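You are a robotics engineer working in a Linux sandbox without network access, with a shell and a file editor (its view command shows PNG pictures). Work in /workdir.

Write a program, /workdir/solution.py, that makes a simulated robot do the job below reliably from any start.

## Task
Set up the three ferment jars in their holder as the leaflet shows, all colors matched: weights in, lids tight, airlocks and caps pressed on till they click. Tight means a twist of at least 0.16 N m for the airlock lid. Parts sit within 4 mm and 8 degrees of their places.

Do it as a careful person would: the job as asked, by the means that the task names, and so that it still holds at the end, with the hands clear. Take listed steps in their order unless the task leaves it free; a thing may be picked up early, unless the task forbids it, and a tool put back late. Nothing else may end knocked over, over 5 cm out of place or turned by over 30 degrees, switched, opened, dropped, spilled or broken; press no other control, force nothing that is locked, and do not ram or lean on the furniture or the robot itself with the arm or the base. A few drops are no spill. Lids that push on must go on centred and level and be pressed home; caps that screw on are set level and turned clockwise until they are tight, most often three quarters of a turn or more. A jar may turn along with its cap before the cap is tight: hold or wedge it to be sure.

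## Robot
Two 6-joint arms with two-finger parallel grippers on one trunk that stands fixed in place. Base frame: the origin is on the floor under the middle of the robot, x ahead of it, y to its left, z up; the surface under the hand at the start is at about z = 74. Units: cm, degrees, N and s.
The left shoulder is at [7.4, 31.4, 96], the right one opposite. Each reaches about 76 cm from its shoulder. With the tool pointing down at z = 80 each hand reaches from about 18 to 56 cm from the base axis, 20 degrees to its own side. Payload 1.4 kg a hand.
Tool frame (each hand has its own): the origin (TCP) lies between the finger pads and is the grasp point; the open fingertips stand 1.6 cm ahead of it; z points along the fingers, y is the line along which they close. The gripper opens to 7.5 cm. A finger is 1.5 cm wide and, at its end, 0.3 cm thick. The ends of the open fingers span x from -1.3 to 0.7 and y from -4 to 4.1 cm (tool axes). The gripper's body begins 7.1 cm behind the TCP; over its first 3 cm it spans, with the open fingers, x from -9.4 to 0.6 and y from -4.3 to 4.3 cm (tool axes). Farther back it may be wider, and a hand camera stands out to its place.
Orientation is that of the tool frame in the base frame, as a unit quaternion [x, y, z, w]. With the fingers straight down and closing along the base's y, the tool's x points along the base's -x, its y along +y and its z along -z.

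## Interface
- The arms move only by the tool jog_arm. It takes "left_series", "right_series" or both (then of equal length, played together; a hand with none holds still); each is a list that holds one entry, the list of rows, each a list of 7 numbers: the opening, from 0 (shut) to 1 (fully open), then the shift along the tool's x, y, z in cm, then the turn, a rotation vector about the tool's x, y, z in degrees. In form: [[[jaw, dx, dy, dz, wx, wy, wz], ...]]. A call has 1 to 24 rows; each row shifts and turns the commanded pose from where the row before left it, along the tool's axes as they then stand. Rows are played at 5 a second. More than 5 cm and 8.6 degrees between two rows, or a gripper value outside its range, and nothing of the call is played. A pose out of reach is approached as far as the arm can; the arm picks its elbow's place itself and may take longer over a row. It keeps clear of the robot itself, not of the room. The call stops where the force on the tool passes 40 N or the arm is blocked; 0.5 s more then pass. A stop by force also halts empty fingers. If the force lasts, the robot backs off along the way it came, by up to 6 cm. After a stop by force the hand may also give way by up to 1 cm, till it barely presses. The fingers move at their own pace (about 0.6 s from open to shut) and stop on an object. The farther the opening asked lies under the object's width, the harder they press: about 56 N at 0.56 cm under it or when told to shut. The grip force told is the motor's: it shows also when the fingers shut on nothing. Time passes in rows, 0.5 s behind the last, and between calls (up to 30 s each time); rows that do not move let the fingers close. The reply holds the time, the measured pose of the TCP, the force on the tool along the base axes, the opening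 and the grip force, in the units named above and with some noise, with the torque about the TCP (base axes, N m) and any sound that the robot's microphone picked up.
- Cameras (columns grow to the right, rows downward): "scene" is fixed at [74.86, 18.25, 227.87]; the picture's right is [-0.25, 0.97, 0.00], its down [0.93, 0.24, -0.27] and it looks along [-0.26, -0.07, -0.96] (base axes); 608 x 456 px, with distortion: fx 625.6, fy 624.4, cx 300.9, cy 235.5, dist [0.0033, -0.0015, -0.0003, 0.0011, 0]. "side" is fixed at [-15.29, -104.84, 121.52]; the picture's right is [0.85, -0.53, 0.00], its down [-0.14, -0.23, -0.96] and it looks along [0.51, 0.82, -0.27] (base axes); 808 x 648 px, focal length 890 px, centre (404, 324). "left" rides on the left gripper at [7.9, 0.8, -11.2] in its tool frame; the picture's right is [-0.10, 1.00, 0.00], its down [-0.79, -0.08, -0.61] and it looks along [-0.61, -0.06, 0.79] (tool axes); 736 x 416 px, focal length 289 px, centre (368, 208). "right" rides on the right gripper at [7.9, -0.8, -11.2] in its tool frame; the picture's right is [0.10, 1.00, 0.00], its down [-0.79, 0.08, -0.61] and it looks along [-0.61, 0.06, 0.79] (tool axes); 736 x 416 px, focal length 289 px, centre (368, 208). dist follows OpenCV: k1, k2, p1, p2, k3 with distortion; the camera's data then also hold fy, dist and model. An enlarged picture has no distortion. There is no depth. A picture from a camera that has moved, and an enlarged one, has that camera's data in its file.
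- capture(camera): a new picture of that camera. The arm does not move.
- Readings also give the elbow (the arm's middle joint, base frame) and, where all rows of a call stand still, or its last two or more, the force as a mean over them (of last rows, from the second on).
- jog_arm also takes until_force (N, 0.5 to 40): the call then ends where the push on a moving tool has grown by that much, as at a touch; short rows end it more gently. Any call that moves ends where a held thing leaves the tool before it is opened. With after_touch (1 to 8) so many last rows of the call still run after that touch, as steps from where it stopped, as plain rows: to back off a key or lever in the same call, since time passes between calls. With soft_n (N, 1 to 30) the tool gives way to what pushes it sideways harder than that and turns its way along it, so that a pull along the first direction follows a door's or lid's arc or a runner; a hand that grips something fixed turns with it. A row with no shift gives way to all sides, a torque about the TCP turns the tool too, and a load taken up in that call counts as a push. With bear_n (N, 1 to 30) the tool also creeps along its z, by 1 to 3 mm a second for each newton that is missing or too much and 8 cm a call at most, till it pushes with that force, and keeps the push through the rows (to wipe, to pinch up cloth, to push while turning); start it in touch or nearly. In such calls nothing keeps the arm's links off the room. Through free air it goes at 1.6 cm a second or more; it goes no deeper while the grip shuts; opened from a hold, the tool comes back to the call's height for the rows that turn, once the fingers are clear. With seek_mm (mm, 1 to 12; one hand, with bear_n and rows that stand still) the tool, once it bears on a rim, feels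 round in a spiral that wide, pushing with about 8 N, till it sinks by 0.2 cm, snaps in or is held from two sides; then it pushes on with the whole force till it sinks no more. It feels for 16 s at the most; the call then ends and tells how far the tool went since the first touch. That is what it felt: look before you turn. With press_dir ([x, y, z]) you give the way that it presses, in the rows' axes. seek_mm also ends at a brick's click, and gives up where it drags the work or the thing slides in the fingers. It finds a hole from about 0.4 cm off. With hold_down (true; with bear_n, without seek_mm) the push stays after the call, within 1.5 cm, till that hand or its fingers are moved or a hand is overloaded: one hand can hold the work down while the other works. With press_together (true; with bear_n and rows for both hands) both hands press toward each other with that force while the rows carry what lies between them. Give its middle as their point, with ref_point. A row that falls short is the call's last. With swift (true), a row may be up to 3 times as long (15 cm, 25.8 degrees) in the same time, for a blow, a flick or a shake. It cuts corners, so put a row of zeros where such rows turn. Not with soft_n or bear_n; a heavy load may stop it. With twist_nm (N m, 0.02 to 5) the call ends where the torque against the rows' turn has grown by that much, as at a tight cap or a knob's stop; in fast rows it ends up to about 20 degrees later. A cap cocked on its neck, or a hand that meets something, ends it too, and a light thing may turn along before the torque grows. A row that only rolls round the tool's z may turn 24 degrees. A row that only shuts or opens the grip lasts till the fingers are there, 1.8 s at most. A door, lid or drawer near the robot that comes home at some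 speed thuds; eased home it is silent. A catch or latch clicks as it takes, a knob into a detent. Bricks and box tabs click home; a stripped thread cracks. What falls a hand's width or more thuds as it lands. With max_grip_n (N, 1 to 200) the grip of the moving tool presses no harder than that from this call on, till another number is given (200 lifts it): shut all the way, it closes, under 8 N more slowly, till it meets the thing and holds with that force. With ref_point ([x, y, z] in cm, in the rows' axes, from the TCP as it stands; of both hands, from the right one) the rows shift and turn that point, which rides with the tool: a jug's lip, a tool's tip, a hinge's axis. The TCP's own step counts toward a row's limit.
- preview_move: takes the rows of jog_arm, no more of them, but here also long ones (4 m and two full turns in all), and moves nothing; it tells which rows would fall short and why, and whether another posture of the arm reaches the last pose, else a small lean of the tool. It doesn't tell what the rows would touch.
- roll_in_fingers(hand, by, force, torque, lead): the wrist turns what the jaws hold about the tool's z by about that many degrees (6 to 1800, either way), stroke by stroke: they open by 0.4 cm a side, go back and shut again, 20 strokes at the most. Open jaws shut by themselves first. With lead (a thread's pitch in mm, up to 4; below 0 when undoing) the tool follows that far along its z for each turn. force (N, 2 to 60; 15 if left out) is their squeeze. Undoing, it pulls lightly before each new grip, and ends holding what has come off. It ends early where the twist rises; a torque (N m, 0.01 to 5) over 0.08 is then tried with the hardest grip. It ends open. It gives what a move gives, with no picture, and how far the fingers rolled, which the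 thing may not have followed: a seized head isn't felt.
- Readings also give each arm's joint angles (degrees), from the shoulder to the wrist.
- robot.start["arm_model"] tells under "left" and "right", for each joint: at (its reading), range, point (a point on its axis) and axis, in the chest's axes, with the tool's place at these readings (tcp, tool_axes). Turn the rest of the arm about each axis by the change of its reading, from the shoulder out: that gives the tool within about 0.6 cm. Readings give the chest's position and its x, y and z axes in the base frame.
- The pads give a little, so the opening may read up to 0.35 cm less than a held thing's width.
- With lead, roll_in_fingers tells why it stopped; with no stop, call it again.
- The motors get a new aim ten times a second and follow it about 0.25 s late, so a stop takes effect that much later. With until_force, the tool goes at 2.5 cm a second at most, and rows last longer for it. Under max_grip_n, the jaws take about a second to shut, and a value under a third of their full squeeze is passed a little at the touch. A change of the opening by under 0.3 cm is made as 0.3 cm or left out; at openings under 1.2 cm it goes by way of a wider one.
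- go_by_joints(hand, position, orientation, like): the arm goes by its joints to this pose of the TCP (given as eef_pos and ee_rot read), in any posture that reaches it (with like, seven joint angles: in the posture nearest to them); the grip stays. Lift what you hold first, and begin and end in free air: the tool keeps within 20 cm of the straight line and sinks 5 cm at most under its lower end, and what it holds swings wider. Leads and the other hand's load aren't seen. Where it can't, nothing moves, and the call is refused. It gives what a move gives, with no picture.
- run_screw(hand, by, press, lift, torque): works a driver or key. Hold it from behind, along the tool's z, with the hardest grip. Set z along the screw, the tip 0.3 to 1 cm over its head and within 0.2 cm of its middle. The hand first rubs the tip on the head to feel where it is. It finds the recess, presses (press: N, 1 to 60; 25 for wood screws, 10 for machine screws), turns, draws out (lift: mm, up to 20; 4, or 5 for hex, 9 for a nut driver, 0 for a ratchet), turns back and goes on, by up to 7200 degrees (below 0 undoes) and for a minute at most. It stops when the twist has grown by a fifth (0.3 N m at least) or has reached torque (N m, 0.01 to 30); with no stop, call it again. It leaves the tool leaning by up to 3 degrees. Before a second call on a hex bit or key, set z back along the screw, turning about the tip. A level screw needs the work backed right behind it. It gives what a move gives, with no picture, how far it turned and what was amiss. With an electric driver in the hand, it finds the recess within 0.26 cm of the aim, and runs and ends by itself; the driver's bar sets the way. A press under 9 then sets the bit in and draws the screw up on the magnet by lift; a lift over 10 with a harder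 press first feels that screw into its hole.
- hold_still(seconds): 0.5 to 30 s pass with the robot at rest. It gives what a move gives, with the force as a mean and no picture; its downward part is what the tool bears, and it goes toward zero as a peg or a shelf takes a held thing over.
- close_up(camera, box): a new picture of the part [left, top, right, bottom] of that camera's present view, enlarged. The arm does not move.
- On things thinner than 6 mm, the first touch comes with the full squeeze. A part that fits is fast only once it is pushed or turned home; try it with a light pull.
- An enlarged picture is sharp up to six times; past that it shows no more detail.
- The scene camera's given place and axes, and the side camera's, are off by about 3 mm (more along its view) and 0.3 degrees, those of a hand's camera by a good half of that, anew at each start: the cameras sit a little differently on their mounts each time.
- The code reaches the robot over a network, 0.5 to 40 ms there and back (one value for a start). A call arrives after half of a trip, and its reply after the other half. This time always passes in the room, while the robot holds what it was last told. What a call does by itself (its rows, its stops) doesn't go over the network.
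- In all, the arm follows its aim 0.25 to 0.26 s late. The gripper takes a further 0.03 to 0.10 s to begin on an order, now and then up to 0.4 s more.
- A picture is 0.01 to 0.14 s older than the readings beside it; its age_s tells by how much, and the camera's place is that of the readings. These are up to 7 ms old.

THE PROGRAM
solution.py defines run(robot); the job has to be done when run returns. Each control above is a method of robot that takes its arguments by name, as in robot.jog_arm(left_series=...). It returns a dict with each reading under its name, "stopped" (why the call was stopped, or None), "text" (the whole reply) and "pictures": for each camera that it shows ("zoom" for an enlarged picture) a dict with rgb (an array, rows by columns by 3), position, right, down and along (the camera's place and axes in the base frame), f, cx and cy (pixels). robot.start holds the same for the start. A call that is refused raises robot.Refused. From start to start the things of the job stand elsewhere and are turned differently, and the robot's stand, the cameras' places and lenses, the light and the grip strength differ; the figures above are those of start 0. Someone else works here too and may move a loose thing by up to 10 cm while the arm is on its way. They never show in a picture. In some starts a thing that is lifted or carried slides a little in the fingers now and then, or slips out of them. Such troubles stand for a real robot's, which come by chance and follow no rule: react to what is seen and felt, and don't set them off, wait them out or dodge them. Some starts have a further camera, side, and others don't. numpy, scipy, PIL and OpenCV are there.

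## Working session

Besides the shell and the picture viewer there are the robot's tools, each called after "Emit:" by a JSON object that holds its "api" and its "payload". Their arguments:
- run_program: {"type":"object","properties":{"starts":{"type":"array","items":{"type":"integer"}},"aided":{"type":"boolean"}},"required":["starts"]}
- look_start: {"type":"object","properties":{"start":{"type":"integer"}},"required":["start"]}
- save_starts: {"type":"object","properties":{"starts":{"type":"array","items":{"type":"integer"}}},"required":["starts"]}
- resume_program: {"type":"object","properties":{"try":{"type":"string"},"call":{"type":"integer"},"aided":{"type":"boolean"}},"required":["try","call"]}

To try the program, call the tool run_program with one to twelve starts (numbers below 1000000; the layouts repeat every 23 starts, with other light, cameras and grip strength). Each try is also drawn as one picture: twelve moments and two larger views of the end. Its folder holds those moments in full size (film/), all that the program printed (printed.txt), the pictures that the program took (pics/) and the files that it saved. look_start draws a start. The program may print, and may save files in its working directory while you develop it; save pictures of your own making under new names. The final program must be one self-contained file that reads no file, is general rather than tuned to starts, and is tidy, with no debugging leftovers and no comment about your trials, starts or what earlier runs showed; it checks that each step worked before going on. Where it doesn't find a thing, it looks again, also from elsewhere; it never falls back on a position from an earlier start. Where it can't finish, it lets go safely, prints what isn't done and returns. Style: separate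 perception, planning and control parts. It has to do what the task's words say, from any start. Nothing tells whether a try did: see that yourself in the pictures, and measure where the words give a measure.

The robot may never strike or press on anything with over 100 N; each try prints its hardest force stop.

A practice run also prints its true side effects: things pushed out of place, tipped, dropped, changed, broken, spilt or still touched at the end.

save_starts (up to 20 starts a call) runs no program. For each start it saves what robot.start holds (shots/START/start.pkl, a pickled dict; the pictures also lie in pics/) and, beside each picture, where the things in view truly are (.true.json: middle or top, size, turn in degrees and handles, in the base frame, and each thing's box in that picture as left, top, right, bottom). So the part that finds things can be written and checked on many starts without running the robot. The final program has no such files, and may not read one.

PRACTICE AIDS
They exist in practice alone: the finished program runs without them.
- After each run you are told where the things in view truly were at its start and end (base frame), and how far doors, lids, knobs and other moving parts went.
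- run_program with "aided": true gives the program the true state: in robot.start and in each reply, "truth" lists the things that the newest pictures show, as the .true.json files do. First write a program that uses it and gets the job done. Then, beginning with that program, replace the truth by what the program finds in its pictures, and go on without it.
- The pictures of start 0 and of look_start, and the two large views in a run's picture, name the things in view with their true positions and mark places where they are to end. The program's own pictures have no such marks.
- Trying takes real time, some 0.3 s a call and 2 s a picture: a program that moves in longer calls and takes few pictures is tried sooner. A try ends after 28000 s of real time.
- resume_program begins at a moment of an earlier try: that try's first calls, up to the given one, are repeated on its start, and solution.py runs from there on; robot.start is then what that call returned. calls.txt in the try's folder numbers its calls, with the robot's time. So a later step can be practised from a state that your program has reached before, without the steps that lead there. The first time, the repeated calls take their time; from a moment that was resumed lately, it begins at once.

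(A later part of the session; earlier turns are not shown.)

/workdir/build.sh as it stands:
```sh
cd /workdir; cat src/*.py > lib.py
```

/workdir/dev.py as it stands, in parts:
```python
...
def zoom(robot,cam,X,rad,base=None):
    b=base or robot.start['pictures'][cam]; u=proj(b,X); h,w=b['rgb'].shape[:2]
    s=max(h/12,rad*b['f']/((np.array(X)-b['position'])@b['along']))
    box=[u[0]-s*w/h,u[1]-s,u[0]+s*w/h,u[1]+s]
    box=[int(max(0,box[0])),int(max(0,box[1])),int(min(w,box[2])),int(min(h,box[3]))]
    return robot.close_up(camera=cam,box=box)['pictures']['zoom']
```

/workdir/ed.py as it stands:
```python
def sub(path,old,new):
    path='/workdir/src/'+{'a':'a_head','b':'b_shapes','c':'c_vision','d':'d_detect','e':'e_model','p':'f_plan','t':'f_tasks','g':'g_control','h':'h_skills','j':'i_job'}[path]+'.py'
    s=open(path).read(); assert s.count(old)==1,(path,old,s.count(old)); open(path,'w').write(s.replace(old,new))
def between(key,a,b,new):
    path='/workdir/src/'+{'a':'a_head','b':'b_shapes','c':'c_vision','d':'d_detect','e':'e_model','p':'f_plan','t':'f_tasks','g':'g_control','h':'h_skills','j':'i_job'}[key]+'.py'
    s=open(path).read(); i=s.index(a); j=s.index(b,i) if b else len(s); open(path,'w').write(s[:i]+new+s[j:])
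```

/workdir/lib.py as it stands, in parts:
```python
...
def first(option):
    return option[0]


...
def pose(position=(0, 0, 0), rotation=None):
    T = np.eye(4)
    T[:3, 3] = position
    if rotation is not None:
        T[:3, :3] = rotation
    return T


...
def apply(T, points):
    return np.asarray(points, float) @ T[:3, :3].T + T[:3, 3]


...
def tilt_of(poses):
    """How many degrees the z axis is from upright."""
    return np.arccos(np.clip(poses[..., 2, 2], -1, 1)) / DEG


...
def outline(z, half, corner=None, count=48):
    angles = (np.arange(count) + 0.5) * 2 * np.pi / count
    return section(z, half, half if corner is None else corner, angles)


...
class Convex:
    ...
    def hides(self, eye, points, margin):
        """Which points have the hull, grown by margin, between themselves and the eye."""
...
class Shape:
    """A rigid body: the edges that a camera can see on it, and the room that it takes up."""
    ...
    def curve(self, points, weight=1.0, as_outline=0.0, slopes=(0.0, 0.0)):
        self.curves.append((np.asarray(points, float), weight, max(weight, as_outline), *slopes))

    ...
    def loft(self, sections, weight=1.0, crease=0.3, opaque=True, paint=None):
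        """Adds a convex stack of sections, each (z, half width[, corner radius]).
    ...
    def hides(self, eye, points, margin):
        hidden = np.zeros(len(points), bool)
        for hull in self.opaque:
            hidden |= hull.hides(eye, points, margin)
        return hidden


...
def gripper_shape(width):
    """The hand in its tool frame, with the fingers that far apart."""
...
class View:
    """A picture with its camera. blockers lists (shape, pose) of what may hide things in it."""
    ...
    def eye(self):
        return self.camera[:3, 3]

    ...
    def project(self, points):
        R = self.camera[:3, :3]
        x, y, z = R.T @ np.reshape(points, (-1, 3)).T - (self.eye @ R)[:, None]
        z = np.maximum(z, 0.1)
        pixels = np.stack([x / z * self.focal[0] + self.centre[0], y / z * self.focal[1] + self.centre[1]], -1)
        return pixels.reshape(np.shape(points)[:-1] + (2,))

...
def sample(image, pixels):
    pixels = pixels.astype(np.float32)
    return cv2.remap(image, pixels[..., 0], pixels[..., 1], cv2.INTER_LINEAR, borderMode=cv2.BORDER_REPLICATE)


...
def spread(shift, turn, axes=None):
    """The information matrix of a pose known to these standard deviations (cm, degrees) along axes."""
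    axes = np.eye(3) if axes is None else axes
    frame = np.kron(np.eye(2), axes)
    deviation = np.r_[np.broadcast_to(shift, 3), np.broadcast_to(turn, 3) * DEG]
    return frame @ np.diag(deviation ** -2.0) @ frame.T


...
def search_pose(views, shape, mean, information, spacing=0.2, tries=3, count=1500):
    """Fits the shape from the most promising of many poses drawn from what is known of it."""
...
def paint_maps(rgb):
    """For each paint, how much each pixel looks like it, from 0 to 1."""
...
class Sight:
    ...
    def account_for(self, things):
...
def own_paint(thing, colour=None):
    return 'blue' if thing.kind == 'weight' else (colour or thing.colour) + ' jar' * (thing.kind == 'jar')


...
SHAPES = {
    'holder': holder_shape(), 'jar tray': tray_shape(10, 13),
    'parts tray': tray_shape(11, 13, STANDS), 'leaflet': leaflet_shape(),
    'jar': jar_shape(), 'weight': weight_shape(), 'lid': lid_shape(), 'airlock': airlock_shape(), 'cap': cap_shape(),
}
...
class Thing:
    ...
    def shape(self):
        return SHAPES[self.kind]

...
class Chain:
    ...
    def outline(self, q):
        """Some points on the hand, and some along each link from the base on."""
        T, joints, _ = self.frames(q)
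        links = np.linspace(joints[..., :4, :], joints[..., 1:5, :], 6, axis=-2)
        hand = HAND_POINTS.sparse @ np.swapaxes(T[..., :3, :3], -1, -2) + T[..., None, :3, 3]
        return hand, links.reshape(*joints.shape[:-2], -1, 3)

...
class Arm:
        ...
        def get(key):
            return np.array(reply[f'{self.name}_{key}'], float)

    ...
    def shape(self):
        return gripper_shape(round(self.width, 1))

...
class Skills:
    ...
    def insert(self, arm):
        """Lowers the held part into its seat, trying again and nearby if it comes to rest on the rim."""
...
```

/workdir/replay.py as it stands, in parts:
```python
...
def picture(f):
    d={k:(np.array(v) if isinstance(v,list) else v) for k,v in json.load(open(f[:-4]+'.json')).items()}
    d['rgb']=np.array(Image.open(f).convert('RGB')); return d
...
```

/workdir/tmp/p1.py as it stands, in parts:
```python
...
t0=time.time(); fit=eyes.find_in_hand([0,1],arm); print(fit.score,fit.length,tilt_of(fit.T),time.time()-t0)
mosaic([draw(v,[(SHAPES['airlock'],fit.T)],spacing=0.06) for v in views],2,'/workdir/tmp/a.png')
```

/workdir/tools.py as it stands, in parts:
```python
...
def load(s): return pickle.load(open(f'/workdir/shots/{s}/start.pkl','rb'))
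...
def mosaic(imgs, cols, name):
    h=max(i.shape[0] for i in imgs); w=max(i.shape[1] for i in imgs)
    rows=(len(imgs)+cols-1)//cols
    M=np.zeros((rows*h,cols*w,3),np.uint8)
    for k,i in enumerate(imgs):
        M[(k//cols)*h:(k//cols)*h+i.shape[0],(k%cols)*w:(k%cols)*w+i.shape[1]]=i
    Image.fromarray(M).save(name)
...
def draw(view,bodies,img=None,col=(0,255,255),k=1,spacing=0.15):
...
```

```bash
cd /workdir && cat devkit.py exp_upset.py exp_full.py replay.py tools.py
```

```text
"""Dev harness: logging of looks, checkpoints, truth."""
import sys, os, pickle, json, time, traceback
sys.path.insert(0,'/workdir')
import lib
from lib import *
np.set_printoptions(precision=2,suppress=True,linewidth=200)
G=dict(robot=None,calls=0,truth={},n=0,clock=0.0,reply=None,all=[])
LOG=open('dev.txt','a',buffering=1) if os.path.basename(os.getcwd())[0].isdigit() else sys.stdout
def log(*a): print('[%d %.0fs]'%(G['calls'],G['clock']),*a,file=LOG)
class Proxy:
    def __getattr__(self,name):
        if name.startswith('__'): raise AttributeError(name)
        f=getattr(G['robot'],name)
        if not callable(f) or isinstance(f,type): return f
        def call(**k):
            r=f(**k); G['calls']+=1; G['clock']=r.get('clock',G['clock']); G['reply']=r
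            if r.get('truth'):
                G['last']=r['truth']; G['recent']=[x for x in G.get('recent',[]) if x[0]>=G['calls']-1]+[(G['calls'],r['truth'])]
            odd={x:str(r[x])[:110] for x in r if r[x] is not None and not x.startswith(('left_','right_','chest')) and x not in ('text','clock','pictures','truth','taken') and 'joints allow' not in x and 'head pan' not in x and 'times; it' not in x}
            if odd: log('ODD',name,odd)
            return r
        return call
def sname(sh):
    for k,v in SHAPES.items():
        if v is sh: return k
    return float(2*np.abs(sh.hulls[0].points[:,1]).min())
_search=lib.search_pose
def search(views,shape,mean,information,*a,**k):
    fit=_search(views,shape,mean,information,*a,**k)
    caller=sys._getframe(1).f_code.co_name
    if caller=='measure' or (caller=='fit_board' and G.get('on')):
        tag=sys._getframe(2 if caller=='measure' else 3).f_code.co_name; G['n']+=1
        members=[(sname(s),T) for s,T in shape.members] if isinstance(shape,Group) else [(sname(shape),np.eye(4))]
        pickle.dump(dict(n=G['n'],call=G['calls'],tag=tag,views=[dict(png=cv2.imencode('.jpg',v.rgb,[cv2.IMWRITE_JPEG_QUALITY,97])[1],focal=v.focal,centre=v.centre,camera=v.camera,blockers=[(sname(s),T) for s,T in v.blockers]) for v in views],
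            members=members,mean=mean,information=information,T=fit.T,score=fit.score,truth=G.get('last')),open('looks.pkl','ab'))
        d=difference(fit.T,mean); mid=SHAPES[members[0][0]].middle
        log('   look',G['n'],tag,members[0][0],'x%d'%len(views),'score %.2f len %.0f surp %.1f'%(fit.score,fit.length,fit.surprise),apply(fit.T,mid)-apply(mean,mid),np.round(d[3:]/DEG,1))
    return fit
lib.search_pose=search
def traced(cls,name,show=None):
    f=getattr(cls,name)
    def g(self,*a,**k):
        r=f(self,*a,**k)
        log('  ',name,show(self,r,*a,**k) if show else r); return r
    setattr(cls,name,g)
def checkpoint(job,name):
    pickle.dump((job,G['calls']),open(f'ck_{G["calls"]}.pkl','wb')); log('CHECKPOINT',name)
def begin(robot):
    G['robot']=robot
    if robot.start.get('clock',1)>0:
        import glob
        cfg=json.load(open('/workdir/resume.json')); s=os.getcwd().split('start')[-1]
        job,G['calls']=pickle.load(open(cfg[s],'rb')); G['on']=True
        return job,True
    return Job(Proxy()),False

def true(name,near):
    c=[t for t in G.get('last') or [] if name==t['name'] or (name=='jar' and 'ferment jar' in t['name'])]
    if not c: return None
    t=min(c,key=lambda t:np.linalg.norm(np.array(t['centre'][:2])-near[:2]))
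    return '%s yaw %s tilt %s z %s'%(t['centre'],t['yaw'],t['tilt'],t['foot_top_z'])
START=int(os.getcwd().split('start')[-1]) if 'start' in os.getcwd() else -1
from exp_full import *
_rel=lib.releases
def upset(job,part,target):
    w,sk=job.world,job.skills; things=w.known([part])
    grips=[g for g in GRIPS[part.kind] if g.tilt>=(45 if part.kind!='jar' else 20)]
    picks=Costs(job.arms,grips,part.T,lambda arm,grip:best_grasp(arm,grip,part.T,things)[0])
    found=cheapest(picks.bounds,1,picks)
    if not found: return False
    arm,grip=found[0][1]; sk.pick(arm,part,grip)
    def rel(kind,local,width):
        h,c=_rel(kind,local,width); return h,np.abs(tilt_of(h@local)-target)/10
    lib.releases=rel
    try: spot=plan_set_down(arm,things)
    finally: lib.releases=_rel
    log('UPSET',part,'tilt %.0f'%tilt_of(spot),spot[:3,3])
    sk.make_room_for(arm); sk.go(arm,shifted(spot@inv(part.local),0.5*UP)); sk.release(arm); part.lose(fallen=True); part.tried.clear()
    return True
_ss=Skills.set_down
def ss(self,arm,spot):
    part=arm.held; log('  spot tilt %.0f hand %.0f'%(tilt_of(spot),180-tilt_of(spot@inv(part.local)))); _ss(self,arm,spot); log('  after',part,err(part))
Skills.set_down=ss
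def run(robot):
    job,resumed=begin(robot); w=job.world; G['on']=False
    k=START%3; parts=[w.parts['jar'][k],w.parts['lid'][(k+1)%3],w.parts['cap'][(k+2)%3],w.parts['weight'][k]]
    try:
        if not resumed:
            job.find([w.holder,*parts])
            for part in parts:
                try: upset(job,part,{'jar':45,'weight':110}.get(part.kind,130))
                except Trouble as t:
                    log('PRINT upset',t)
                    with contextlib.suppress(Trouble): job.recover(part,t)
        job.survey(SURVEYS[0]); 
        for part in parts: log('FOUND',part,None if part.local is None else part.T[:3,3],err(part))
        checkpoint(job,'found')
        for part in parts:
            for _ in range(4):
                if G['clock']>560: return
                try:
                    if part.local is None:
                        job.find([part]); log('FOUND',part,part.T[:3,3],err(part))
                    if part.base is None:
                        job.eyes.shoot(job.eyes.scene,apply(part.T,3*part.shape.corners),6); p=tru(part); log('STATE',part,err(part))
                        if p and part.kind=='cap' and abs(p['tilt']-tilt_of(part.T))>150:
                            log('FLIP by truth'); part.T=turned(part.T,(np.pi,0,0),apply(part.T,part.shape.middle))
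                        if not part.overturned: break
                        job.advance(part)
                    else: job.skills.put_away(part.base)
                except Trouble as t:
                    log('PRINT',part,t)
                    with contextlib.suppress(Trouble): job.recover(part,t)
    except Exception: log(traceback.format_exc()); raise
    finally: job.finish()
from devkit import *
NAMES={'jar':'ferment jar','weight':'pickling weight','lid':'airlock lid','airlock':'airlock','cap':'airlock cap','holder':'jar holder'}
def tru(thing,T=None):
    at=apply(thing.T if T is None else T,thing.shape.middle)
    c=[t for _,ts in reversed(G.get('recent',[])) for t in ts if t['name']==NAMES[thing.kind] or (thing.kind=='jar' and t['name'].endswith('ferment jar'))]
    return min(c,key=lambda t:round(np.linalg.norm(np.array(t['centre'])-at))) if c else None
def versus(w,part,seat):
    d=apply(part.T,part.shape.middle)-apply(seat,part.shape.middle)
    s='est %s lean %.1f'%(d,angle_between(part.T[:3,2],seat[:3,2])/DEG)
    b=w.below(part); p,q=tru(part),tru(b)
    if p and q:
        B=pose(np.array(q['centre'])-b.shape.middle,rot(UP*heading(b.T[:3,0])))
        if b.kind=='holder': B[:3,:3]=rot(UP*(heading(b.T[:3,0])+wrap(q['yaw']*DEG-heading(b.T[:3,0]),np.pi/2)))
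        s+=' TRUE %s tilt %s/%s'%(np.array(p['centre'])-apply(w.seat(part,B),part.shape.middle),p['tilt'],q['tilt'])
    return s
def err(part):
    p=tru(part) if part.local is not None else None
    return 'est-true %s tilt %.0f/%s'%(apply(part.T,part.shape.middle)-p['centre'],angle_between(part.T[:3,2],UP)/DEG,p['tilt']) if p else ''
traced(Skills,'lower',lambda s,r,arm,goal:'h=%.2f lateral %s F %s'%(r,(arm.T[:2,3]-goal[:2,3]),arm.force))
traced(Skills,'shut',lambda s,r,arm,part,grip,sq:'%s w %.2f grip %s %s'%(part,arm.width,arm.reply[arm.name+'_grip_force'],err(part)))
def cf(s,r,arm,part,goal):
    return '%s shift %s miss %s turn %.1f q %s'%(part,apply(r,PINCH)-apply(goal,PINCH),apply(arm.T,PINCH)-apply(r,PINCH),np.linalg.norm(difference(r,arm.T)[3:])/DEG,np.round(arm.q/DEG))
traced(Skills,'centre_fingers',cf)
traced(Skills,'line_up',lambda s,r,arm,slide:versus(s.world,arm.held,r))
traced(Skills,'twist',lambda s,r,arm,c,arc,step,tq:'%.0f of %.0f stiff %s tq %s F %s w %.2f'%(r[0]/DEG,arc/DEG,r[1],arm.torque,arm.force,arm.width))
traced(Arm,'push',lambda s,r,f:'%.0f clicks %d F %s w %.2f at %s'%(f,s.clicks,s.force,s.width,s.T[:3,3]))
traced(Skills,'post_spotter',lambda s,r,arm,part:s.spotter and s.spotter.name)
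_mis=lib.misfit
def misfit_(T,seat):
    r=_mis(T,seat); f=sys._getframe(1)
    if f.f_code.co_name=='confirm':
        part=f.f_locals['part']; old=part.T; part.T=T; log('   confirm',part,versus(f.f_locals['self'].world,part,seat)); part.T=old
    return r
lib.misfit=misfit_
def announce(cls,name,show):
    f=getattr(cls,name)
    def g(self,*a,**k):
        log(show(self,*a,**k)); return f(self,*a,**k)
    setattr(cls,name,g)
announce(Skills,'take_hold',lambda s,arm,part,grip,goal,sq:'HOLD %s %s h%.1f t%.0f at %s'%(part,arm.name,grip.height,grip.tilt,part.T[:3,3]))
announce(Skills,'set_down',lambda s,arm,spot:'SETDOWN %s'%spot[:3,3])
announce(Job,'survey',lambda s,p:'SURVEY missing %s'%[str(t) for t in s.world.missing()][:4])
_fit=Job.fit
def fit_(self,part):
    G['on']=True; checkpoint(self,str(part)); _fit(self,part)
Job.fit=fit_
def pr(*a): log('PRINT',*a); print(*a)
lib.print=pr
def run(robot):
    job,resumed=begin(robot)
    try: job.work()
    except Trouble as t: pr('Giving up',t)
    except Exception: log(traceback.format_exc()); raise
    finally: job.finish()
"""Offline replay of a survey from a run's pictures."""
import sys; sys.path.insert(0,'/workdir')
import glob, json, pickle, os, time
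import lib
from lib import *
from PIL import Image
np.set_printoptions(precision=2,suppress=True,linewidth=200)
def picture(f):
    d={k:(np.array(v) if isinstance(v,list) else v) for k,v in json.load(open(f[:-4]+'.json')).items()}
    d['rgb']=np.array(Image.open(f).convert('RGB')); return d
class R: pass
def fresh(run):
    r=R(); r.start=pickle.load(open('/workdir/shots/0/start.pkl','rb')); r.start['pictures']=dict(r.start['pictures'])
    r.start['pictures']['scene']=picture(f'/workdir/runs/{run}/pics/000_scene.png')
    return Job(r)
def shots_of(job,run,first=1,count=9):
    fs=[f for f in sorted(glob.glob(f'/workdir/runs/{run}/pics/*.png'),key=lambda f:int(os.path.basename(f).split('_')[0])) if int(os.path.basename(f).split('_')[0])>=first][:count]
    shots=[]
    for f in fs:
        p=picture(f)
        for a in job.arms: a.q=a.joints_for(polar_pose(a,*PARKING)); a.width=0.5
        if 'zoom' in f: cam=job.eyes.scene
        else:
            cam=job.arms['right' in f]; cam.q=cam.chain.inverse(View(p).camera@inv(cam.mount))
        shots.append(Shot(cam,p,job.arms))
    return shots
import pickle, json, numpy as np, cv2
from PIL import Image
def load(s): return pickle.load(open(f'/workdir/shots/{s}/start.pkl','rb'))
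def truth(s):
    import glob
    out={}
    for f in glob.glob(f'/workdir/shots/{s}/pics/*.true.json'):
        for t in json.load(open(f))['things']:
            out[(t['name'],tuple(t['centre']))]=t
    return list(out.values())
def mosaic(imgs, cols, name):
    h=max(i.shape[0] for i in imgs); w=max(i.shape[1] for i in imgs)
    rows=(len(imgs)+cols-1)//cols
    M=np.zeros((rows*h,cols*w,3),np.uint8)
    for k,i in enumerate(imgs):
        M[(k//cols)*h:(k//cols)*h+i.shape[0],(k%cols)*w:(k%cols)*w+i.shape[1]]=i
    Image.fromarray(M).save(name)
def rectify(pic,X,half,ppc=60,ex=None,ey=None,grid=1.0):
    """view of a plane through X (default: vertical, facing the camera) with a cm grid"""
    X=np.array(X,float)
    if ex is None:
        d=X-pic['position']; ex=np.cross(d,[0,0,1]); ex/=np.linalg.norm(ex); ey=np.array([0,0,-1.])
    a=np.arange(-half[0]*ppc,half[0]*ppc)/ppc; b=np.arange(-half[1]*ppc,half[1]*ppc)/ppc
    P=X+a[None,:,None]*ex+b[:,None,None]*ey-pic['position']; z=P@pic['along']
    u=pic['f']*(P@pic['right'])/z+pic['cx']; v=pic['f']*(P@pic['down'])/z+pic['cy']
    im=cv2.remap(pic['rgb'],u.astype('f4'),v.astype('f4'),cv2.INTER_CUBIC)
    if grid:
        for i in np.arange(-int(half[0]/grid),int(half[0]/grid)+1)*grid:
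            for j in np.arange(-int(half[1]/grid),int(half[1]/grid)+1)*grid:
                cv2.circle(im,(int((i+half[0])*ppc),int((j+half[1])*ppc)),2 if i==0 or j==0 else 1,(0,255,255),-1)
    return im
def draw(view,bodies,img=None,col=(0,255,255),k=1,spacing=0.15):
    import lib
    if img is None: img=cv2.resize(view.rgb,None,fx=k,fy=k,interpolation=cv2.INTER_CUBIC)
    for sh,T in bodies:
        _,px,_,w=lib.seen_edges(view,sh,T,spacing)
        for p in px:
            x,y=np.round((p+.5)*k-.5).astype(int)
            if 0<=y<img.shape[0] and 0<=x<img.shape[1]: img[y,x]=col
    return img
def tpose(t):
    import lib
    R=lib.rot([0,0,np.radians(t['yaw'])]); return lib.pose(np.array(t['centre'])-[0,0,t['size'][2]/2],R)
```

```bash
cd /workdir && cp -r src tmp/src_v6 && python - <<'E'
from ed import sub, between
sub('c',"""        self.blockers = list(blockers)
        self._features = {}
""","""        self.blockers = list(blockers)
""")
between('c',"    def features(self, blur):","def sample(image","""    @functools.lru_cache(14)
    def features(self, blur):
        \"\"\"Brightness and two colour ratios, all logarithmic, so that shade changes only the first.\"\"\"
        logs = cv2.log(cv2.GaussianBlur(self.rgb.astype(np.float32), (0, 0), blur) + 18)
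        return cv2.transform(logs, np.array([[0.2, 0.2, 0.2], [1.6, -1.6, 0], [0, 1.2, -1.2]]))


""")
sub('c',"view.features(max(0.7, 0.7 * step))","view.features(round(max(0.7, 0.7 * step), 1))")
sub('c',"view.features(0.8 * step * scale)","view.features(round(0.8 * step * scale, 1))")
sub('d',"""        self.paints = paint_maps(rgb * gains.astype(np.float32))
        self.account_for(())
""","""        self.paints = {paint: np.uint8(255 * amount + 0.5) for paint, amount in paint_maps(rgb * gains.astype(np.float32)).items()}
        self.account_for(())

    def amount(self, paint, pixels):
        return sample(self.paints[paint], pixels) / np.float32(255)
""")
sub('d',"(2 * sample(self.paints[paint], pixels) - 1)","(2 * self.amount(paint, pixels) - 1)")
sub('d',"sample(sight.paints[own_paint(thing, colour)], pixels[None]).sum()","sight.amount(own_paint(thing, colour), pixels[None]).sum()")
sub('d',"view.project(points[seen])[None]).mean()","view.project(points[seen])[None]).mean() / 255")
E
sh build.sh; grep -n "\.paints\[" lib.py; python tmp/mem.py; for s in 130 131 132 133 134 136 137 138 139 140 141; do echo == $s; ./L 025_start$s | grep -E "STATE|FOUND|FLIP"; done
```

```text
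682:        return sample(self.paints[paint], pixels) / np.float32(255)
777:    paint = cv2.dilate(cv2.blur(sight.paints[own_paint(thing)], (3, 3)), np.ones((size, size)))
import 98.756
shots 115.104
made out 271.744 30.56834363937378
planned 271.744 30.828438997268677
== 130
[93 225s] FOUND purple jar [21.18 56.85 76.72] est-true [-0.28 -1.37 0.18] tilt 86/90
[93 225s] FOUND orange lid [28.42 34.44 76.22] est-true [-1.18 -0.47 -0.58] tilt 157/163
[93 225s] FOUND green cap [32.71 37.8 75.43] est-true [-1.07 -0.76 0.07] tilt 172/0
[93 225s] FOUND weight [31.34 43.05 87.36] est-true [-9.85 -2.49 10.56] tilt 115/0
[94 225s] STATE purple jar est-true [-0.28 -1.37 0.18] tilt 86/90
[123 323s] STATE purple jar est-true [4.8 -3.41 2.91] tilt 1/90
[124 323s] STATE orange lid est-true [-1.18 -0.47 -0.58] tilt 157/163
[163 424s] FOUND orange lid [26.49 1.98 75.56] est-true [-1.18 -0.38 -0.98] tilt 162/180
[164 424s] STATE orange lid est-true [-1.18 -0.38 -0.98] tilt 162/180
[185 478s] STATE orange lid est-true [-1.45 -0.79 -0.4] tilt 179/180
[236 599s] FOUND orange lid [31.61 0.33 76.08] est-true [-1.28 -0.45 -0.49] tilt 167/180
[237 599s] STATE orange lid est-true [-1.28 -0.45 -0.49] tilt 167/180
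== 131
[86 199s] FOUND orange jar [25.06 50.41 74.01] est-true [1.48 -1.58 2.39] tilt 12/90
[86 199s] FOUND green lid [28.4 -34.67 76.89] est-true [0.13 0.35 0.37] tilt 159/180
[86 199s] FOUND purple cap [29.77 36.81 75.1] est-true [-0.31 -0.04 -0.25] tilt 171/0
[86 199s] FOUND weight [31.51 43.22 88.85] est-true [-0.34 -0.17 -0.01] tilt 113/113
[87 199s] STATE orange jar est-true [1.48 -1.58 2.39] tilt 12/90
[88 199s] STATE green lid est-true [0.13 0.35 0.37] tilt 159/180
[109 257s] STATE green lid est-true [0.3 0.02 0.32] tilt 169/180
[140 314s] STATE green lid est-true [0.46 0.06 0.2] tilt 90/90
[163 365s] STATE green lid est-true [0.14 -0. 0.02] tilt 0/0
[164 365s] STATE purple cap est-true [-0.31 -0.04 -0.25] tilt 171/0
[164 365s] FLIP by truth
[194 445s] FOUND weight [28.35 -0.62 73.92] est-true [-0.15 0.09 -0.03] tilt 0/0
[195 445s] STATE weight est-true [-0.15 0.09 -0.03] tilt 0/0
== 132
[100 234s] FOUND green jar [24.38 50.47 73.68] est-true [2.48 -0.62 2.04] tilt 13/90
[100 234s] FOUND purple lid [28.71 35.11 76.56] est-true [0.22 0.12 0.] tilt 165/180
[100 234s] FOUND orange cap [32.63 24.56 74.21] est-true [-0.05 0.01 0.17] tilt 4/0
[100 234s] FOUND weight [27.04 20.48 76.2] est-true [-0.03 0.05 -0.] tilt 129/129
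[101 234s] STATE green jar est-true [2.48 -0.62 2.04] tilt 13/90
[102 234s] STATE purple lid est-true [0.22 0.12 0.] tilt 165/180
[140 354s] FOUND purple lid [45.05 22.22 76.2] est-true [-0.08 -0. -0.4] tilt 178/180
[141 354s] STATE purple lid est-true [-0.08 -0. -0.4] tilt 178/180
[165 415s] STATE purple lid est-true [0. 0.06 -0.09] tilt 89/90
[188 471s] STATE purple lid est-true [-0.06 0.03 -0.13] tilt 1/0
[189 471s] STATE orange cap est-true [-0.05 0.01 0.17] tilt 4/0
[190 471s] STATE weight est-true [-0.03 0.05 -0.] tilt 129/129
[230 575s] FOUND weight [30.06 34.87 75.35] est-true [0.22 -0.62 -0.88] tilt 125/0
[231 575s] STATE weight est-true [0.22 -0.62 -0.88] tilt 125/0
== 133
[96 270s] FOUND purple jar [26.1 47.39 76.73] est-true [0.31 0.1 -0.11] tilt 89/90
[96 270s] FOUND orange lid [29.08 -34.89 76.51] est-true [0.41 0.27 -0.09] tilt 177/180
[96 270s] FOUND green cap [29.35 36.97 75.43] est-true [0.45 -0.02 0.07] tilt 180/0
[96 270s] FOUND weight [28.74 42.62 75.78] est-true [-0.08 -0.09 -0.48] tilt 127/0
[97 270s] STATE purple jar est-true [0.31 0.1 -0.11] tilt 89/90
[118 348s] STATE purple jar est-true [0.37 0.11 -0.15] tilt 1/0
[119 348s] STATE orange lid est-true [0.41 0.27 -0.09] tilt 177/180
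[159 454s] FOUND orange lid [25.97 -5.38 76.22] est-true [0.5 0.25 -0.36] tilt 172/180
[160 454s] STATE orange lid est-true [0.5 0.25 -0.36] tilt 172/180
[181 513s] STATE orange lid est-true [0.6 0.1 -0.16] tilt 90/90
== 134
[100 274s] FOUND orange jar [29.78 44.87 77.19] est-true [0.93 -0.59 0.16] tilt 91/90
[100 274s] FOUND green lid [33.99 -34.87 76.47] est-true [0.53 -0.08 -0.12] tilt 176/180
[100 274s] FOUND purple cap [32.49 26.47 75.33] est-true [0.69 -0.5 -0.02] tilt 170/0
[100 274s] FOUND weight [33.88 40.27 76.02] est-true [1.31 -0.75 -0.67] tilt 152/0
[101 274s] STATE orange jar est-true [0.93 -0.59 0.16] tilt 91/90
[121 348s] STATE orange jar est-true [1.07 -0.11 0.09] tilt 1/0
[122 348s] STATE green lid est-true [0.53 -0.08 -0.12] tilt 176/180
[159 444s] FOUND green lid [40.65 -32.41 76.32] est-true [0.57 -0.08 -0.21] tilt 160/180
[160 444s] STATE green lid est-true [0.57 -0.08 -0.21] tilt 160/180
[179 492s] STATE green lid est-true [0.79 -0.34 -0.03] tilt 90/90
[200 544s] STATE green lid est-true [0.77 -0.5 0.03] tilt 0/0
[201 544s] STATE purple cap est-true [0.69 -0.5 -0.02] tilt 170/0
[201 544s] FLIP by truth
[202 544s] STATE weight est-true [1.31 -0.75 -0.67] tilt 152/0
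[207 559s] STATE weight est-true [1.39 -0.49 -1.56] tilt 169/0
== 136
[95 220s] FOUND purple jar [37.9 10.91 77.99] est-true [-2.03 -2.26 0.] tilt 102/90
[95 220s] FOUND orange lid [33.68 -35.03 76.29] est-true [-1.02 -0.21 -0.31] tilt 175/180
[95 220s] FOUND green cap None 
[95 220s] FOUND weight [36.18 34.35 76.28] est-true [-0.97 -0.51 0.09] tilt 128/129
[96 220s] STATE purple jar est-true [-2.03 -2.26 0.] tilt 102/90
[117 305s] FOUND purple jar [31.69 10.67 77.24] est-true [-1.06 -0.53 0.14] tilt 92/90
[118 305s] STATE purple jar est-true [-1.06 -0.53 0.14] tilt 92/90
[141 374s] STATE purple jar est-true [-1.22 -0.51 -0.08] tilt 1/0
[142 374s] STATE orange lid est-true [-1.02 -0.21 -0.31] tilt 175/180
[189 490s] FOUND orange lid [34.26 -20.79 76.46] est-true [-1.31 -0.26 -0.13] tilt 172/180
[190 490s] STATE orange lid est-true [-1.31 -0.26 -0.13] tilt 172/180
== 137
[93 235s] FOUND orange jar [36.08 45.69 77.18] est-true [-0.82 -0.08 0.34] tilt 89/90
[93 235s] FOUND green lid [29.16 -34.38 77.29] est-true [-0.19 1.05 0.85] tilt 151/180
[93 235s] FOUND purple cap None 
[93 235s] FOUND weight [26.6 38.24 76.54] est-true [-0.7 -0.04 0.31] tilt 130/129
[94 235s] STATE orange jar est-true [-0.82 -0.08 0.34] tilt 89/90
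[118 347s] STATE orange jar est-true [-0.79 -0.35 -0.01] tilt 0/0
[119 347s] STATE green lid est-true [-0.19 1.05 0.85] tilt 151/180
[168 473s] FOUND green lid [25.3 -6.48 76.15] est-true [-0.32 0.34 -0.36] tilt 158/180
[169 473s] STATE green lid est-true [-0.32 0.34 -0.36] tilt 158/180
[212 587s] FOUND green lid [27.22 -0.82 75.83] est-true [-0.76 0.09 -0.72] tilt 165/180
[213 587s] STATE green lid est-true [-0.76 0.09 -0.72] tilt 165/180
== 138
[83 216s] FOUND green jar [28.22 54.73 77.05] est-true [-0.45 -0.51 0.02] tilt 91/90
[83 216s] FOUND purple lid None 
[83 216s] FOUND orange cap [29.67 24.91 76.53] est-true [-0.29 -0.21 0.32] tilt 108/180
[83 216s] FOUND weight [31.76 43.4 88.39] est-true [-0.85 -0.36 0.24] tilt 112/112
[84 216s] STATE green jar est-true [-0.45 -0.51 0.02] tilt 91/90
[105 287s] STATE green jar est-true [-0.75 -0.36 -0.37] tilt 93/90
[149 401s] FOUND green jar [25.94 39.74 76.47] est-true [-1.11 -0.03 -0.01] tilt 86/90
[150 401s] STATE green jar est-true [-1.11 -0.03 -0.01] tilt 86/90
[167 452s] FOUND green jar [20.63 41.51 74.05] est-true [-1.3 0.26 2.48] tilt 10/90
[168 452s] STATE green jar est-true [-1.3 0.26 2.48] tilt 10/90
[169 452s] STATE purple lid est-true [0.34 0.8 0.02] tilt 15/180
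[170 452s] STATE orange cap est-true [-0.29 -0.21 0.32] tilt 108/180
== 139
[74 181s] FOUND purple jar [34.06 44.96 77.45] est-true [0.28 -0.14 0.21] tilt 94/90
[74 181s] FOUND orange lid [34.01 -25.28 73.94] est-true [-0.2 -0.17 -0.07] tilt 6/180
[74 181s] FOUND green cap [43.98 55.2 81.57] est-true [0.19 -0.43 -0.07] tilt 3/3
[74 181s] FOUND weight [45.99 55.57 74.88] est-true [-0.11 -0.24 0.13] tilt 0/0
[75 181s] STATE purple jar est-true [0.28 -0.14 0.21] tilt 94/90
[94 243s] STATE purple jar est-true [0.09 -0.28 -0.23] tilt 89/90
[114 295s] STATE purple jar est-true [-0.3 -0.37 0.15] tilt 2/0
[115 295s] STATE orange lid est-true [-0.2 -0.17 -0.07] tilt 6/180
== 140
[95 172s] FOUND orange jar [31.6 47.16 74.4] est-true [-0.04 -0.88 0.4] tilt 1/0
[95 172s] FOUND green lid [33.99 -25.78 76.21] est-true [-0.77 -0.41 -0.38] tilt 172/180
[95 172s] FOUND purple cap None 
[95 172s] FOUND weight [34.95 18.16 76.16] est-true [-0.41 -0.72 -0.04] tilt 128/129
[96 172s] STATE orange jar est-true [-0.04 -0.88 0.4] tilt 1/0
[97 172s] STATE green lid est-true [-0.77 -0.41 -0.38] tilt 172/180
[129 227s] STATE green lid est-true [-0.6 -0.59 0.07] tilt 88/90
[168 281s] FOUND green lid [29.27 -4.92 76.41] est-true [-0.56 -0.38 -0.84] tilt 164/15
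[169 281s] STATE green lid est-true [-0.56 -0.38 -0.84] tilt 164/15
[208 342s] FOUND green lid [30.99 13.66 76.09] est-true [-0.47 -0.52 -0.51] tilt 175/180
[209 342s] STATE green lid est-true [-0.47 -0.52 -0.51] tilt 175/180
[230 377s] STATE purple cap est-true [-0.61 -0.66 0.22] tilt 12/0
[231 377s] STATE weight est-true [-0.41 -0.72 -0.04] tilt 128/129
[269 431s] FOUND weight [34.65 -20.6 75.9] est-true [-1.34 -0.24 -0.43] tilt 130/0
[270 431s] STATE weight est-true [-1.34 -0.24 -0.43] tilt 130/0
[293 473s] FOUND weight [34.99 -20.21 76.01] est-true [-1.21 -0.08 -0.24] tilt 126/0
[294 473s] STATE weight est-true [-1.21 -0.08 -0.24] tilt 126/0
[317 517s] FOUND weight [34.24 -20.29 73.99] est-true [-0.87 -0.61 0.04] tilt 1/0
[318 517s] STATE weight est-true [-0.87 -0.61 0.04] tilt 1/0
== 141
[97 251s] FOUND green jar [31.17 45.64 77.08] est-true [-0.3 -0.48 -0.13] tilt 93/90
[97 251s] FOUND purple lid [31.85 19.14 76.46] est-true [-0.52 -0.22 -0.12] tilt 172/180
[97 251s] FOUND orange cap [29.71 -16.81 74.21] est-true [-0.68 -0.16 0.17] tilt 4/0
[97 251s] FOUND weight [27.19 13.64 73.81] est-true [-0.5 0.07 -0.15] tilt 3/0
[98 251s] STATE green jar est-true [-0.3 -0.48 -0.13] tilt 93/90
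[121 324s] STATE green jar est-true [-0.11 0.2 0.15] tilt 2/0
[122 324s] STATE purple lid est-true [-0.52 -0.22 -0.12] tilt 172/180
[161 427s] FOUND purple lid [29.32 -30.08 76.53] est-true [-0.83 -0.19 -0.07] tilt 176/180
[162 427s] STATE purple lid est-true [-0.83 -0.19 -0.07] tilt 176/180
[203 534s] FOUND purple lid [28.35 -38.58 74.79] est-true [-0.71 -0.34 0.78] tilt 7/180
[204 534s] STATE purple lid est-true [-0.71 -0.34 0.78] tilt 7/180
[205 534s] STATE orange cap est-true [-0.68 -0.16 0.17] tilt 4/0
[206 534s] STATE weight est-true [-0.5 0.07 -0.15] tilt 3/0
```

```bash
cd /workdir && cat > tmp/z.py <<'E'
import sys; sys.path.insert(0,'/workdir')
from replay import *
from tools import mosaic
ims=[]
for s in sys.argv[1:]:
    fs=sorted(glob.glob(f'/workdir/runs/025_start{s}/pics/*zoom.png'),key=lambda f:int(os.path.basename(f).split('_')[0]))
    for f in fs:
        j=json.load(open(f[:-4]+'.json'))
        if j['position'][2]>200 and j['f']>2800:
            p=picture(f); im=p['rgb']; h,w=im.shape[:2]; im=np.ascontiguousarray(im[h//2-130:h//2+130,w//2-130:w//2+130])
            cv2.putText(im,f'{s}/{os.path.basename(f)[:3]}',(2,14),0,0.5,(255,0,0),1); ims.append(im)
mosaic(ims,7,'/workdir/tmp/a.png'); print(len(ims))
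E
python tmp/z.py 131 132 138 141
```

```text
20
```

View /workdir/tmp/a.png

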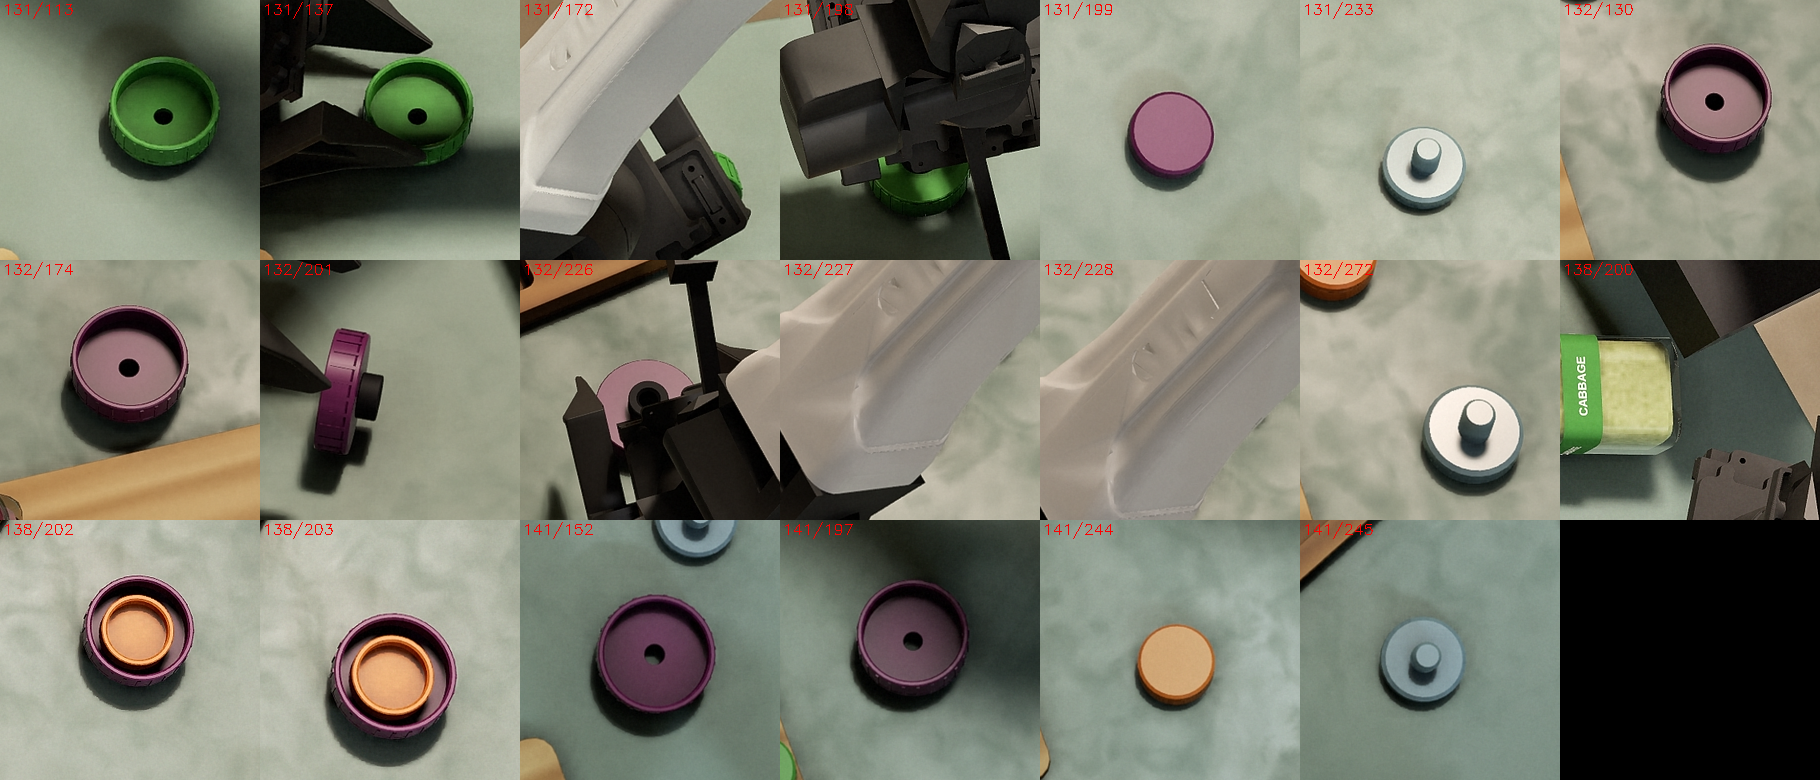

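```bash
cd /workdir && python - <<'E'
from ed import sub, between
sub('b',"""        self.paints = []      # (points, paint): convex regions of one colour
""","""        self.paints = []      # (points, paint): convex regions of one colour
        self.cavity = None    # radius and depth of a hollow underside
""")
sub('b',"""    @functools.cache
    def creases(""","""    def hollow(self, radius, depth):
        self.cavity = radius + 0.01, depth + 0.01
        self.curve(outline(0, radius))
        self.curve(outline(depth, radius))

    @functools.cache
    def creases(""")
sub('b',"""            hidden |= hull.hides(eye, points, margin)
        return hidden
""","""            hidden |= hull.hides(eye, points, margin)
        if self.cavity and eye[2] < 0:
            at_mouth = eye + (points - eye) * eye[2] / np.minimum(eye[2] - points[:, 2:], -1e-6)
            widest = np.linalg.norm([points[:, :2], at_mouth[:, :2]], axis=2).max(0)
            hidden &= (widest > self.cavity[0]) | (points[:, 2] > self.cavity[1])
        return hidden
""")
sub('b',"""crease=0.15, paint='black')
""","""crease=0.15, paint='black')
    shape.hollow(2.64, 1.4)
    shape.curve(outline(1.4, 0.52))
""")
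sub('b',"""(1.33, 1.8)], paint='own')
""","""(1.33, 1.8)], paint='own')
    shape.hollow(1.68, 1.13)
""")
E
sh build.sh; cat showlook.py; cat > tmp/lk.py <<'E'
import sys; sys.path.insert(0,'/workdir')
from replay import *
def looks(run):
    f=open(f'/workdir/runs/{run}/looks.pkl','rb'); out=[]
    while True:
        try: out.append(pickle.load(f))
        except EOFError: return out
def shape_of(n): return SHAPES[n] if isinstance(n,str) else gripper_shape(round(n,1))
def view_of(v):
    rgb=cv2.imdecode(v['png'],1)
    return View(dict(rgb=rgb,f=v['focal'][0],fy=v['focal'][1],cx=v['centre'][0]+.5,cy=v['centre'][1]+.5),v['camera'],[(shape_of(n),T) for n,T in v['blockers']])
NAMES={'jar':'ferment jar','weight':'pickling weight','lid':'airlock lid','airlock':'airlock','cap':'airlock cap'}
def truth_of(l):
    kind=l['members'][0][0]; at=apply(l['T'],SHAPES[kind].middle)
    c=[t for t in l['truth'] or [] if t['name']==NAMES.get(kind) or kind=='jar' and t['name'].endswith('ferment jar')]
    return min(c,key=lambda t:np.linalg.norm(np.array(t['centre'])-at)) if c else None
if __name__=='__main__':
    from tools import draw,mosaic
    ims=[]
    for s in (131,132,133,134,136,141):
        for l in looks(f'025_start{s}'):
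            t=truth_of(l)
            if l['tag']=='inspect' and l['members'][0][0]=='lid' and t and t['tilt']>170 and len(ims)<6 and (not ims or last!=s):
                v=view_of(l['views'][0]); last=s
                fit=search_pose([v],SHAPES['lid'],l['T'],l['information'],0.15,4,1500); print(s,l['n'],l['score'],fit.score,tilt_of(fit.T),fit.length)
                ims.append(draw(v,[(SHAPES['lid'],fit.T)])[:,100:640])
    mosaic(ims,3,'/workdir/tmp/a.png')
E
python tmp/lk.py
```

```text
import sys; sys.path.insert(0,'/workdir')
from tools import *
from lib import *
np.set_printoptions(precision=2,suppress=True,linewidth=200)
def looks(run):
    import glob
    f=open(glob.glob(f'/workdir/runs/{run}/looks.pkl')[0],'rb'); out={}
    while True:
        try: r=pickle.load(f); out[r['n']]=r
        except (EOFError,pickle.UnpicklingError): return out
def shape_of(k): return SHAPES[k] if isinstance(k,str) else gripper_shape(k)
def view_of(r,k=0):
    r=r['views'][k] if 'views' in r else r
    v=View(dict(rgb=cv2.imdecode(r['png'],1),f=r['focal'][0],cx=r['centre'][0]+.5,cy=r['centre'][1]+.5),r['camera'],[(shape_of(k),T) for k,T in r['blockers']]); return v
def body_of(r):
    g=Group([]); g.members=[(SHAPES[k],T) for k,T in r['members']]; return g
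def overlay(L,ns,raw=False,k=0):
    img=None
    for n,c in zip(ns,((0,255,255),(255,255,0),(255,0,255))):
        r=L[n]; v=view_of(r,min(k,len(r.get('views',[0]))-1)); img=v.rgb.copy() if img is None else img
        if not raw: img=draw(v,[(body_of(r),r['T'])],img,c,spacing=max(0.06,3/v.scale(r['T'][:3,3])))
    cv2.putText(img,'%s %s'%(ns,r['tag']),(4,16),0,.5,(255,255,255),1); return img
if __name__=='__main__':
    L=looks(sys.argv[1]); ims=[overlay(L,[int(x) for x in a.rstrip('rs').split('+')],'r' in a,int('s' in a)) for a in sys.argv[2:]]
    mosaic(ims,2,'/workdir/tmp/a.png')
131 13 0.5893562665145244 0.5505107161202308 177.19011777144112 52.28591325723732
132 9 0.5056413419465756 0.43472156499814474 169.96314910152665 52.04046287360561
133 13 0.6895815928271634 0.6533778189279461 176.94042689354208 54.58590927987373
134 13 0.6697977664731919 0.5856113882029519 178.92214648483446 54.430318957011075
136 15 0.532734508223668 0.554340246603396 176.8068319779118 54.73828861487012
141 16 0.49079124421813547 0.4608705387190781 179.93605025215712 37.583303908107474
```

View /workdir/tmp/a.png

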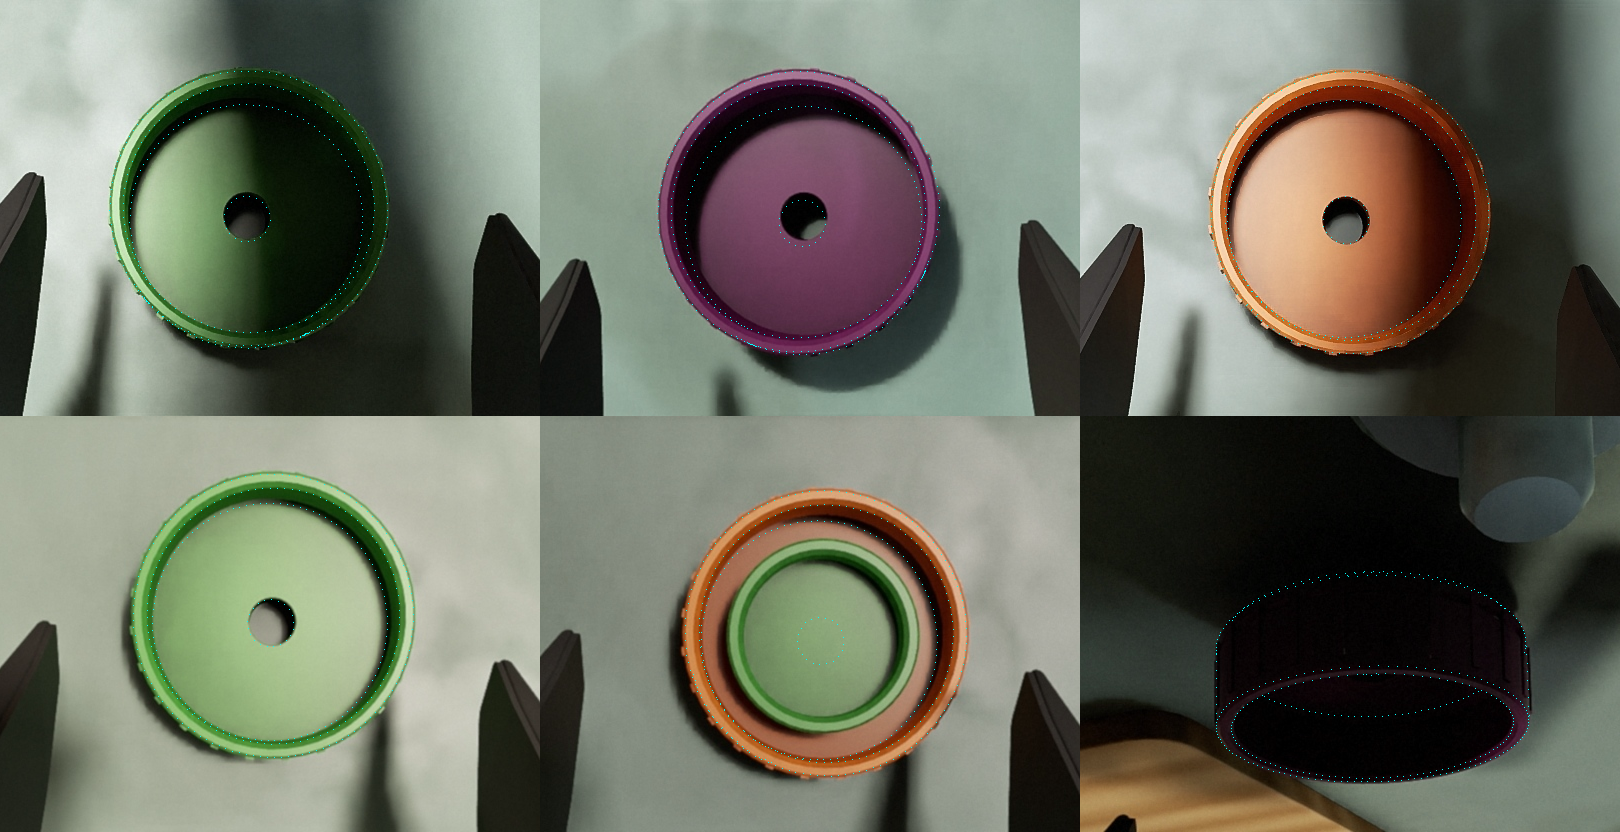

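```bash
cd /workdir && cat > tmp/dims.py <<'E'
from lk import *
data=[]
for s in (130,131,132,133,134,137,141):
    for l in looks(f'025_start{s}'):
        t=truth_of(l)
        if l['tag']=='inspect' and l['members'][0][0]=='lid' and t and t['tilt']>170 and l['score']>0.45: data.append((view_of(l['views'][0]),l))
data=data[::2][:14]; print(len(data))
def mk(r,d,h):
    shape=Shape(); shape.loft([(0, 2.92), (1.49, 2.92), (1.64, 2.77)], paint='own'); shape.loft([(1.64, 1.1), (2.6, 1.1)], crease=0.15, paint='black')
    shape.hollow(r,d); shape.curve(outline(d,h)); return shape
for r,d,h in [(2.64,1.4,.52),(2.6,1.4,.52),(2.68,1.4,.52),(2.64,1.3,.52),(2.64,1.2,.52),(2.64,1.5,.52),(2.64,1.3,.48),(2.64,1.3,.56)]:
    sh=mk(r,d,h); print(r,d,h,np.mean([search_pose([v],sh,l['T'],l['information'],0.15,3,600).score for v,l in data]).round(3))
l=[l for l in looks('025_start136') if l['n']==15][0]; v=view_of(l['views'][0]); T=l['T']@pose((0.1,0,1.3-1.33))
for r,d in [(1.68,1.13),(1.64,1.13),(1.72,1.13),(1.68,1.0),(1.68,.85),(1.68,.7)]:
    shape = Shape(); shape.loft([(0, 1.95), (1.18, 1.95), (1.33, 1.8)], paint='own'); shape.hollow(r,d)
    f=search_pose([v],shape,T,spread(0.3,(3,3,.5),T[:3,:3]),0.15,4,1500); print(r,d,round(f.score,3),tilt_of(f.T))
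E
cd tmp && python dims.py
```

```text
14
2.64 1.4 0.52 0.557
2.6 1.4 0.52 0.56
2.68 1.4 0.52 0.543
2.64 1.3 0.52 0.577
2.64 1.2 0.52 0.59
2.64 1.5 0.52 0.554
2.64 1.3 0.48 0.572
2.64 1.3 0.56 0.566
1.68 1.13 0.553 177.6645222677708
1.64 1.13 0.581 177.08676664147043
1.72 1.13 0.704 176.67895157104616
1.68 1.0 0.587 177.40681875580012
1.68 0.85 0.595 177.93288386678836
1.68 0.7 0.52 173.9020620810066
```

```bash
cd /workdir/tmp && sed -i 's/^for r,d,h in .*/for r,d,h in [(2.62,1.2,.52),(2.62,1.15,.52),(2.62,1.1,.52),(2.62,1.0,.52),(2.58,1.2,.52),(2.62,1.2,.5)]:/; s/^for r,d in .*/for r,d in [(1.72,1.2),(1.72,1.13),(1.72,1.05),(1.72,.95),(1.75,1.13),(1.75,1.0),(1.78,1.1)]:/' dims.py && python dims.py
```

```text
14
2.62 1.2 0.52 0.59
2.62 1.15 0.52 0.598
2.62 1.1 0.52 0.595
2.62 1.0 0.52 0.58
2.58 1.2 0.52 0.557
2.62 1.2 0.5 0.592
1.72 1.2 0.698 177.11981618173115
1.72 1.13 0.704 176.67895157104616
1.72 1.05 0.687 176.30669598457675
1.72 0.95 0.695 176.00833730584696
1.75 1.13 0.668 175.5309030572897
1.75 1.0 0.65 175.24043025122285
1.78 1.1 0.602 176.5371183337896
```

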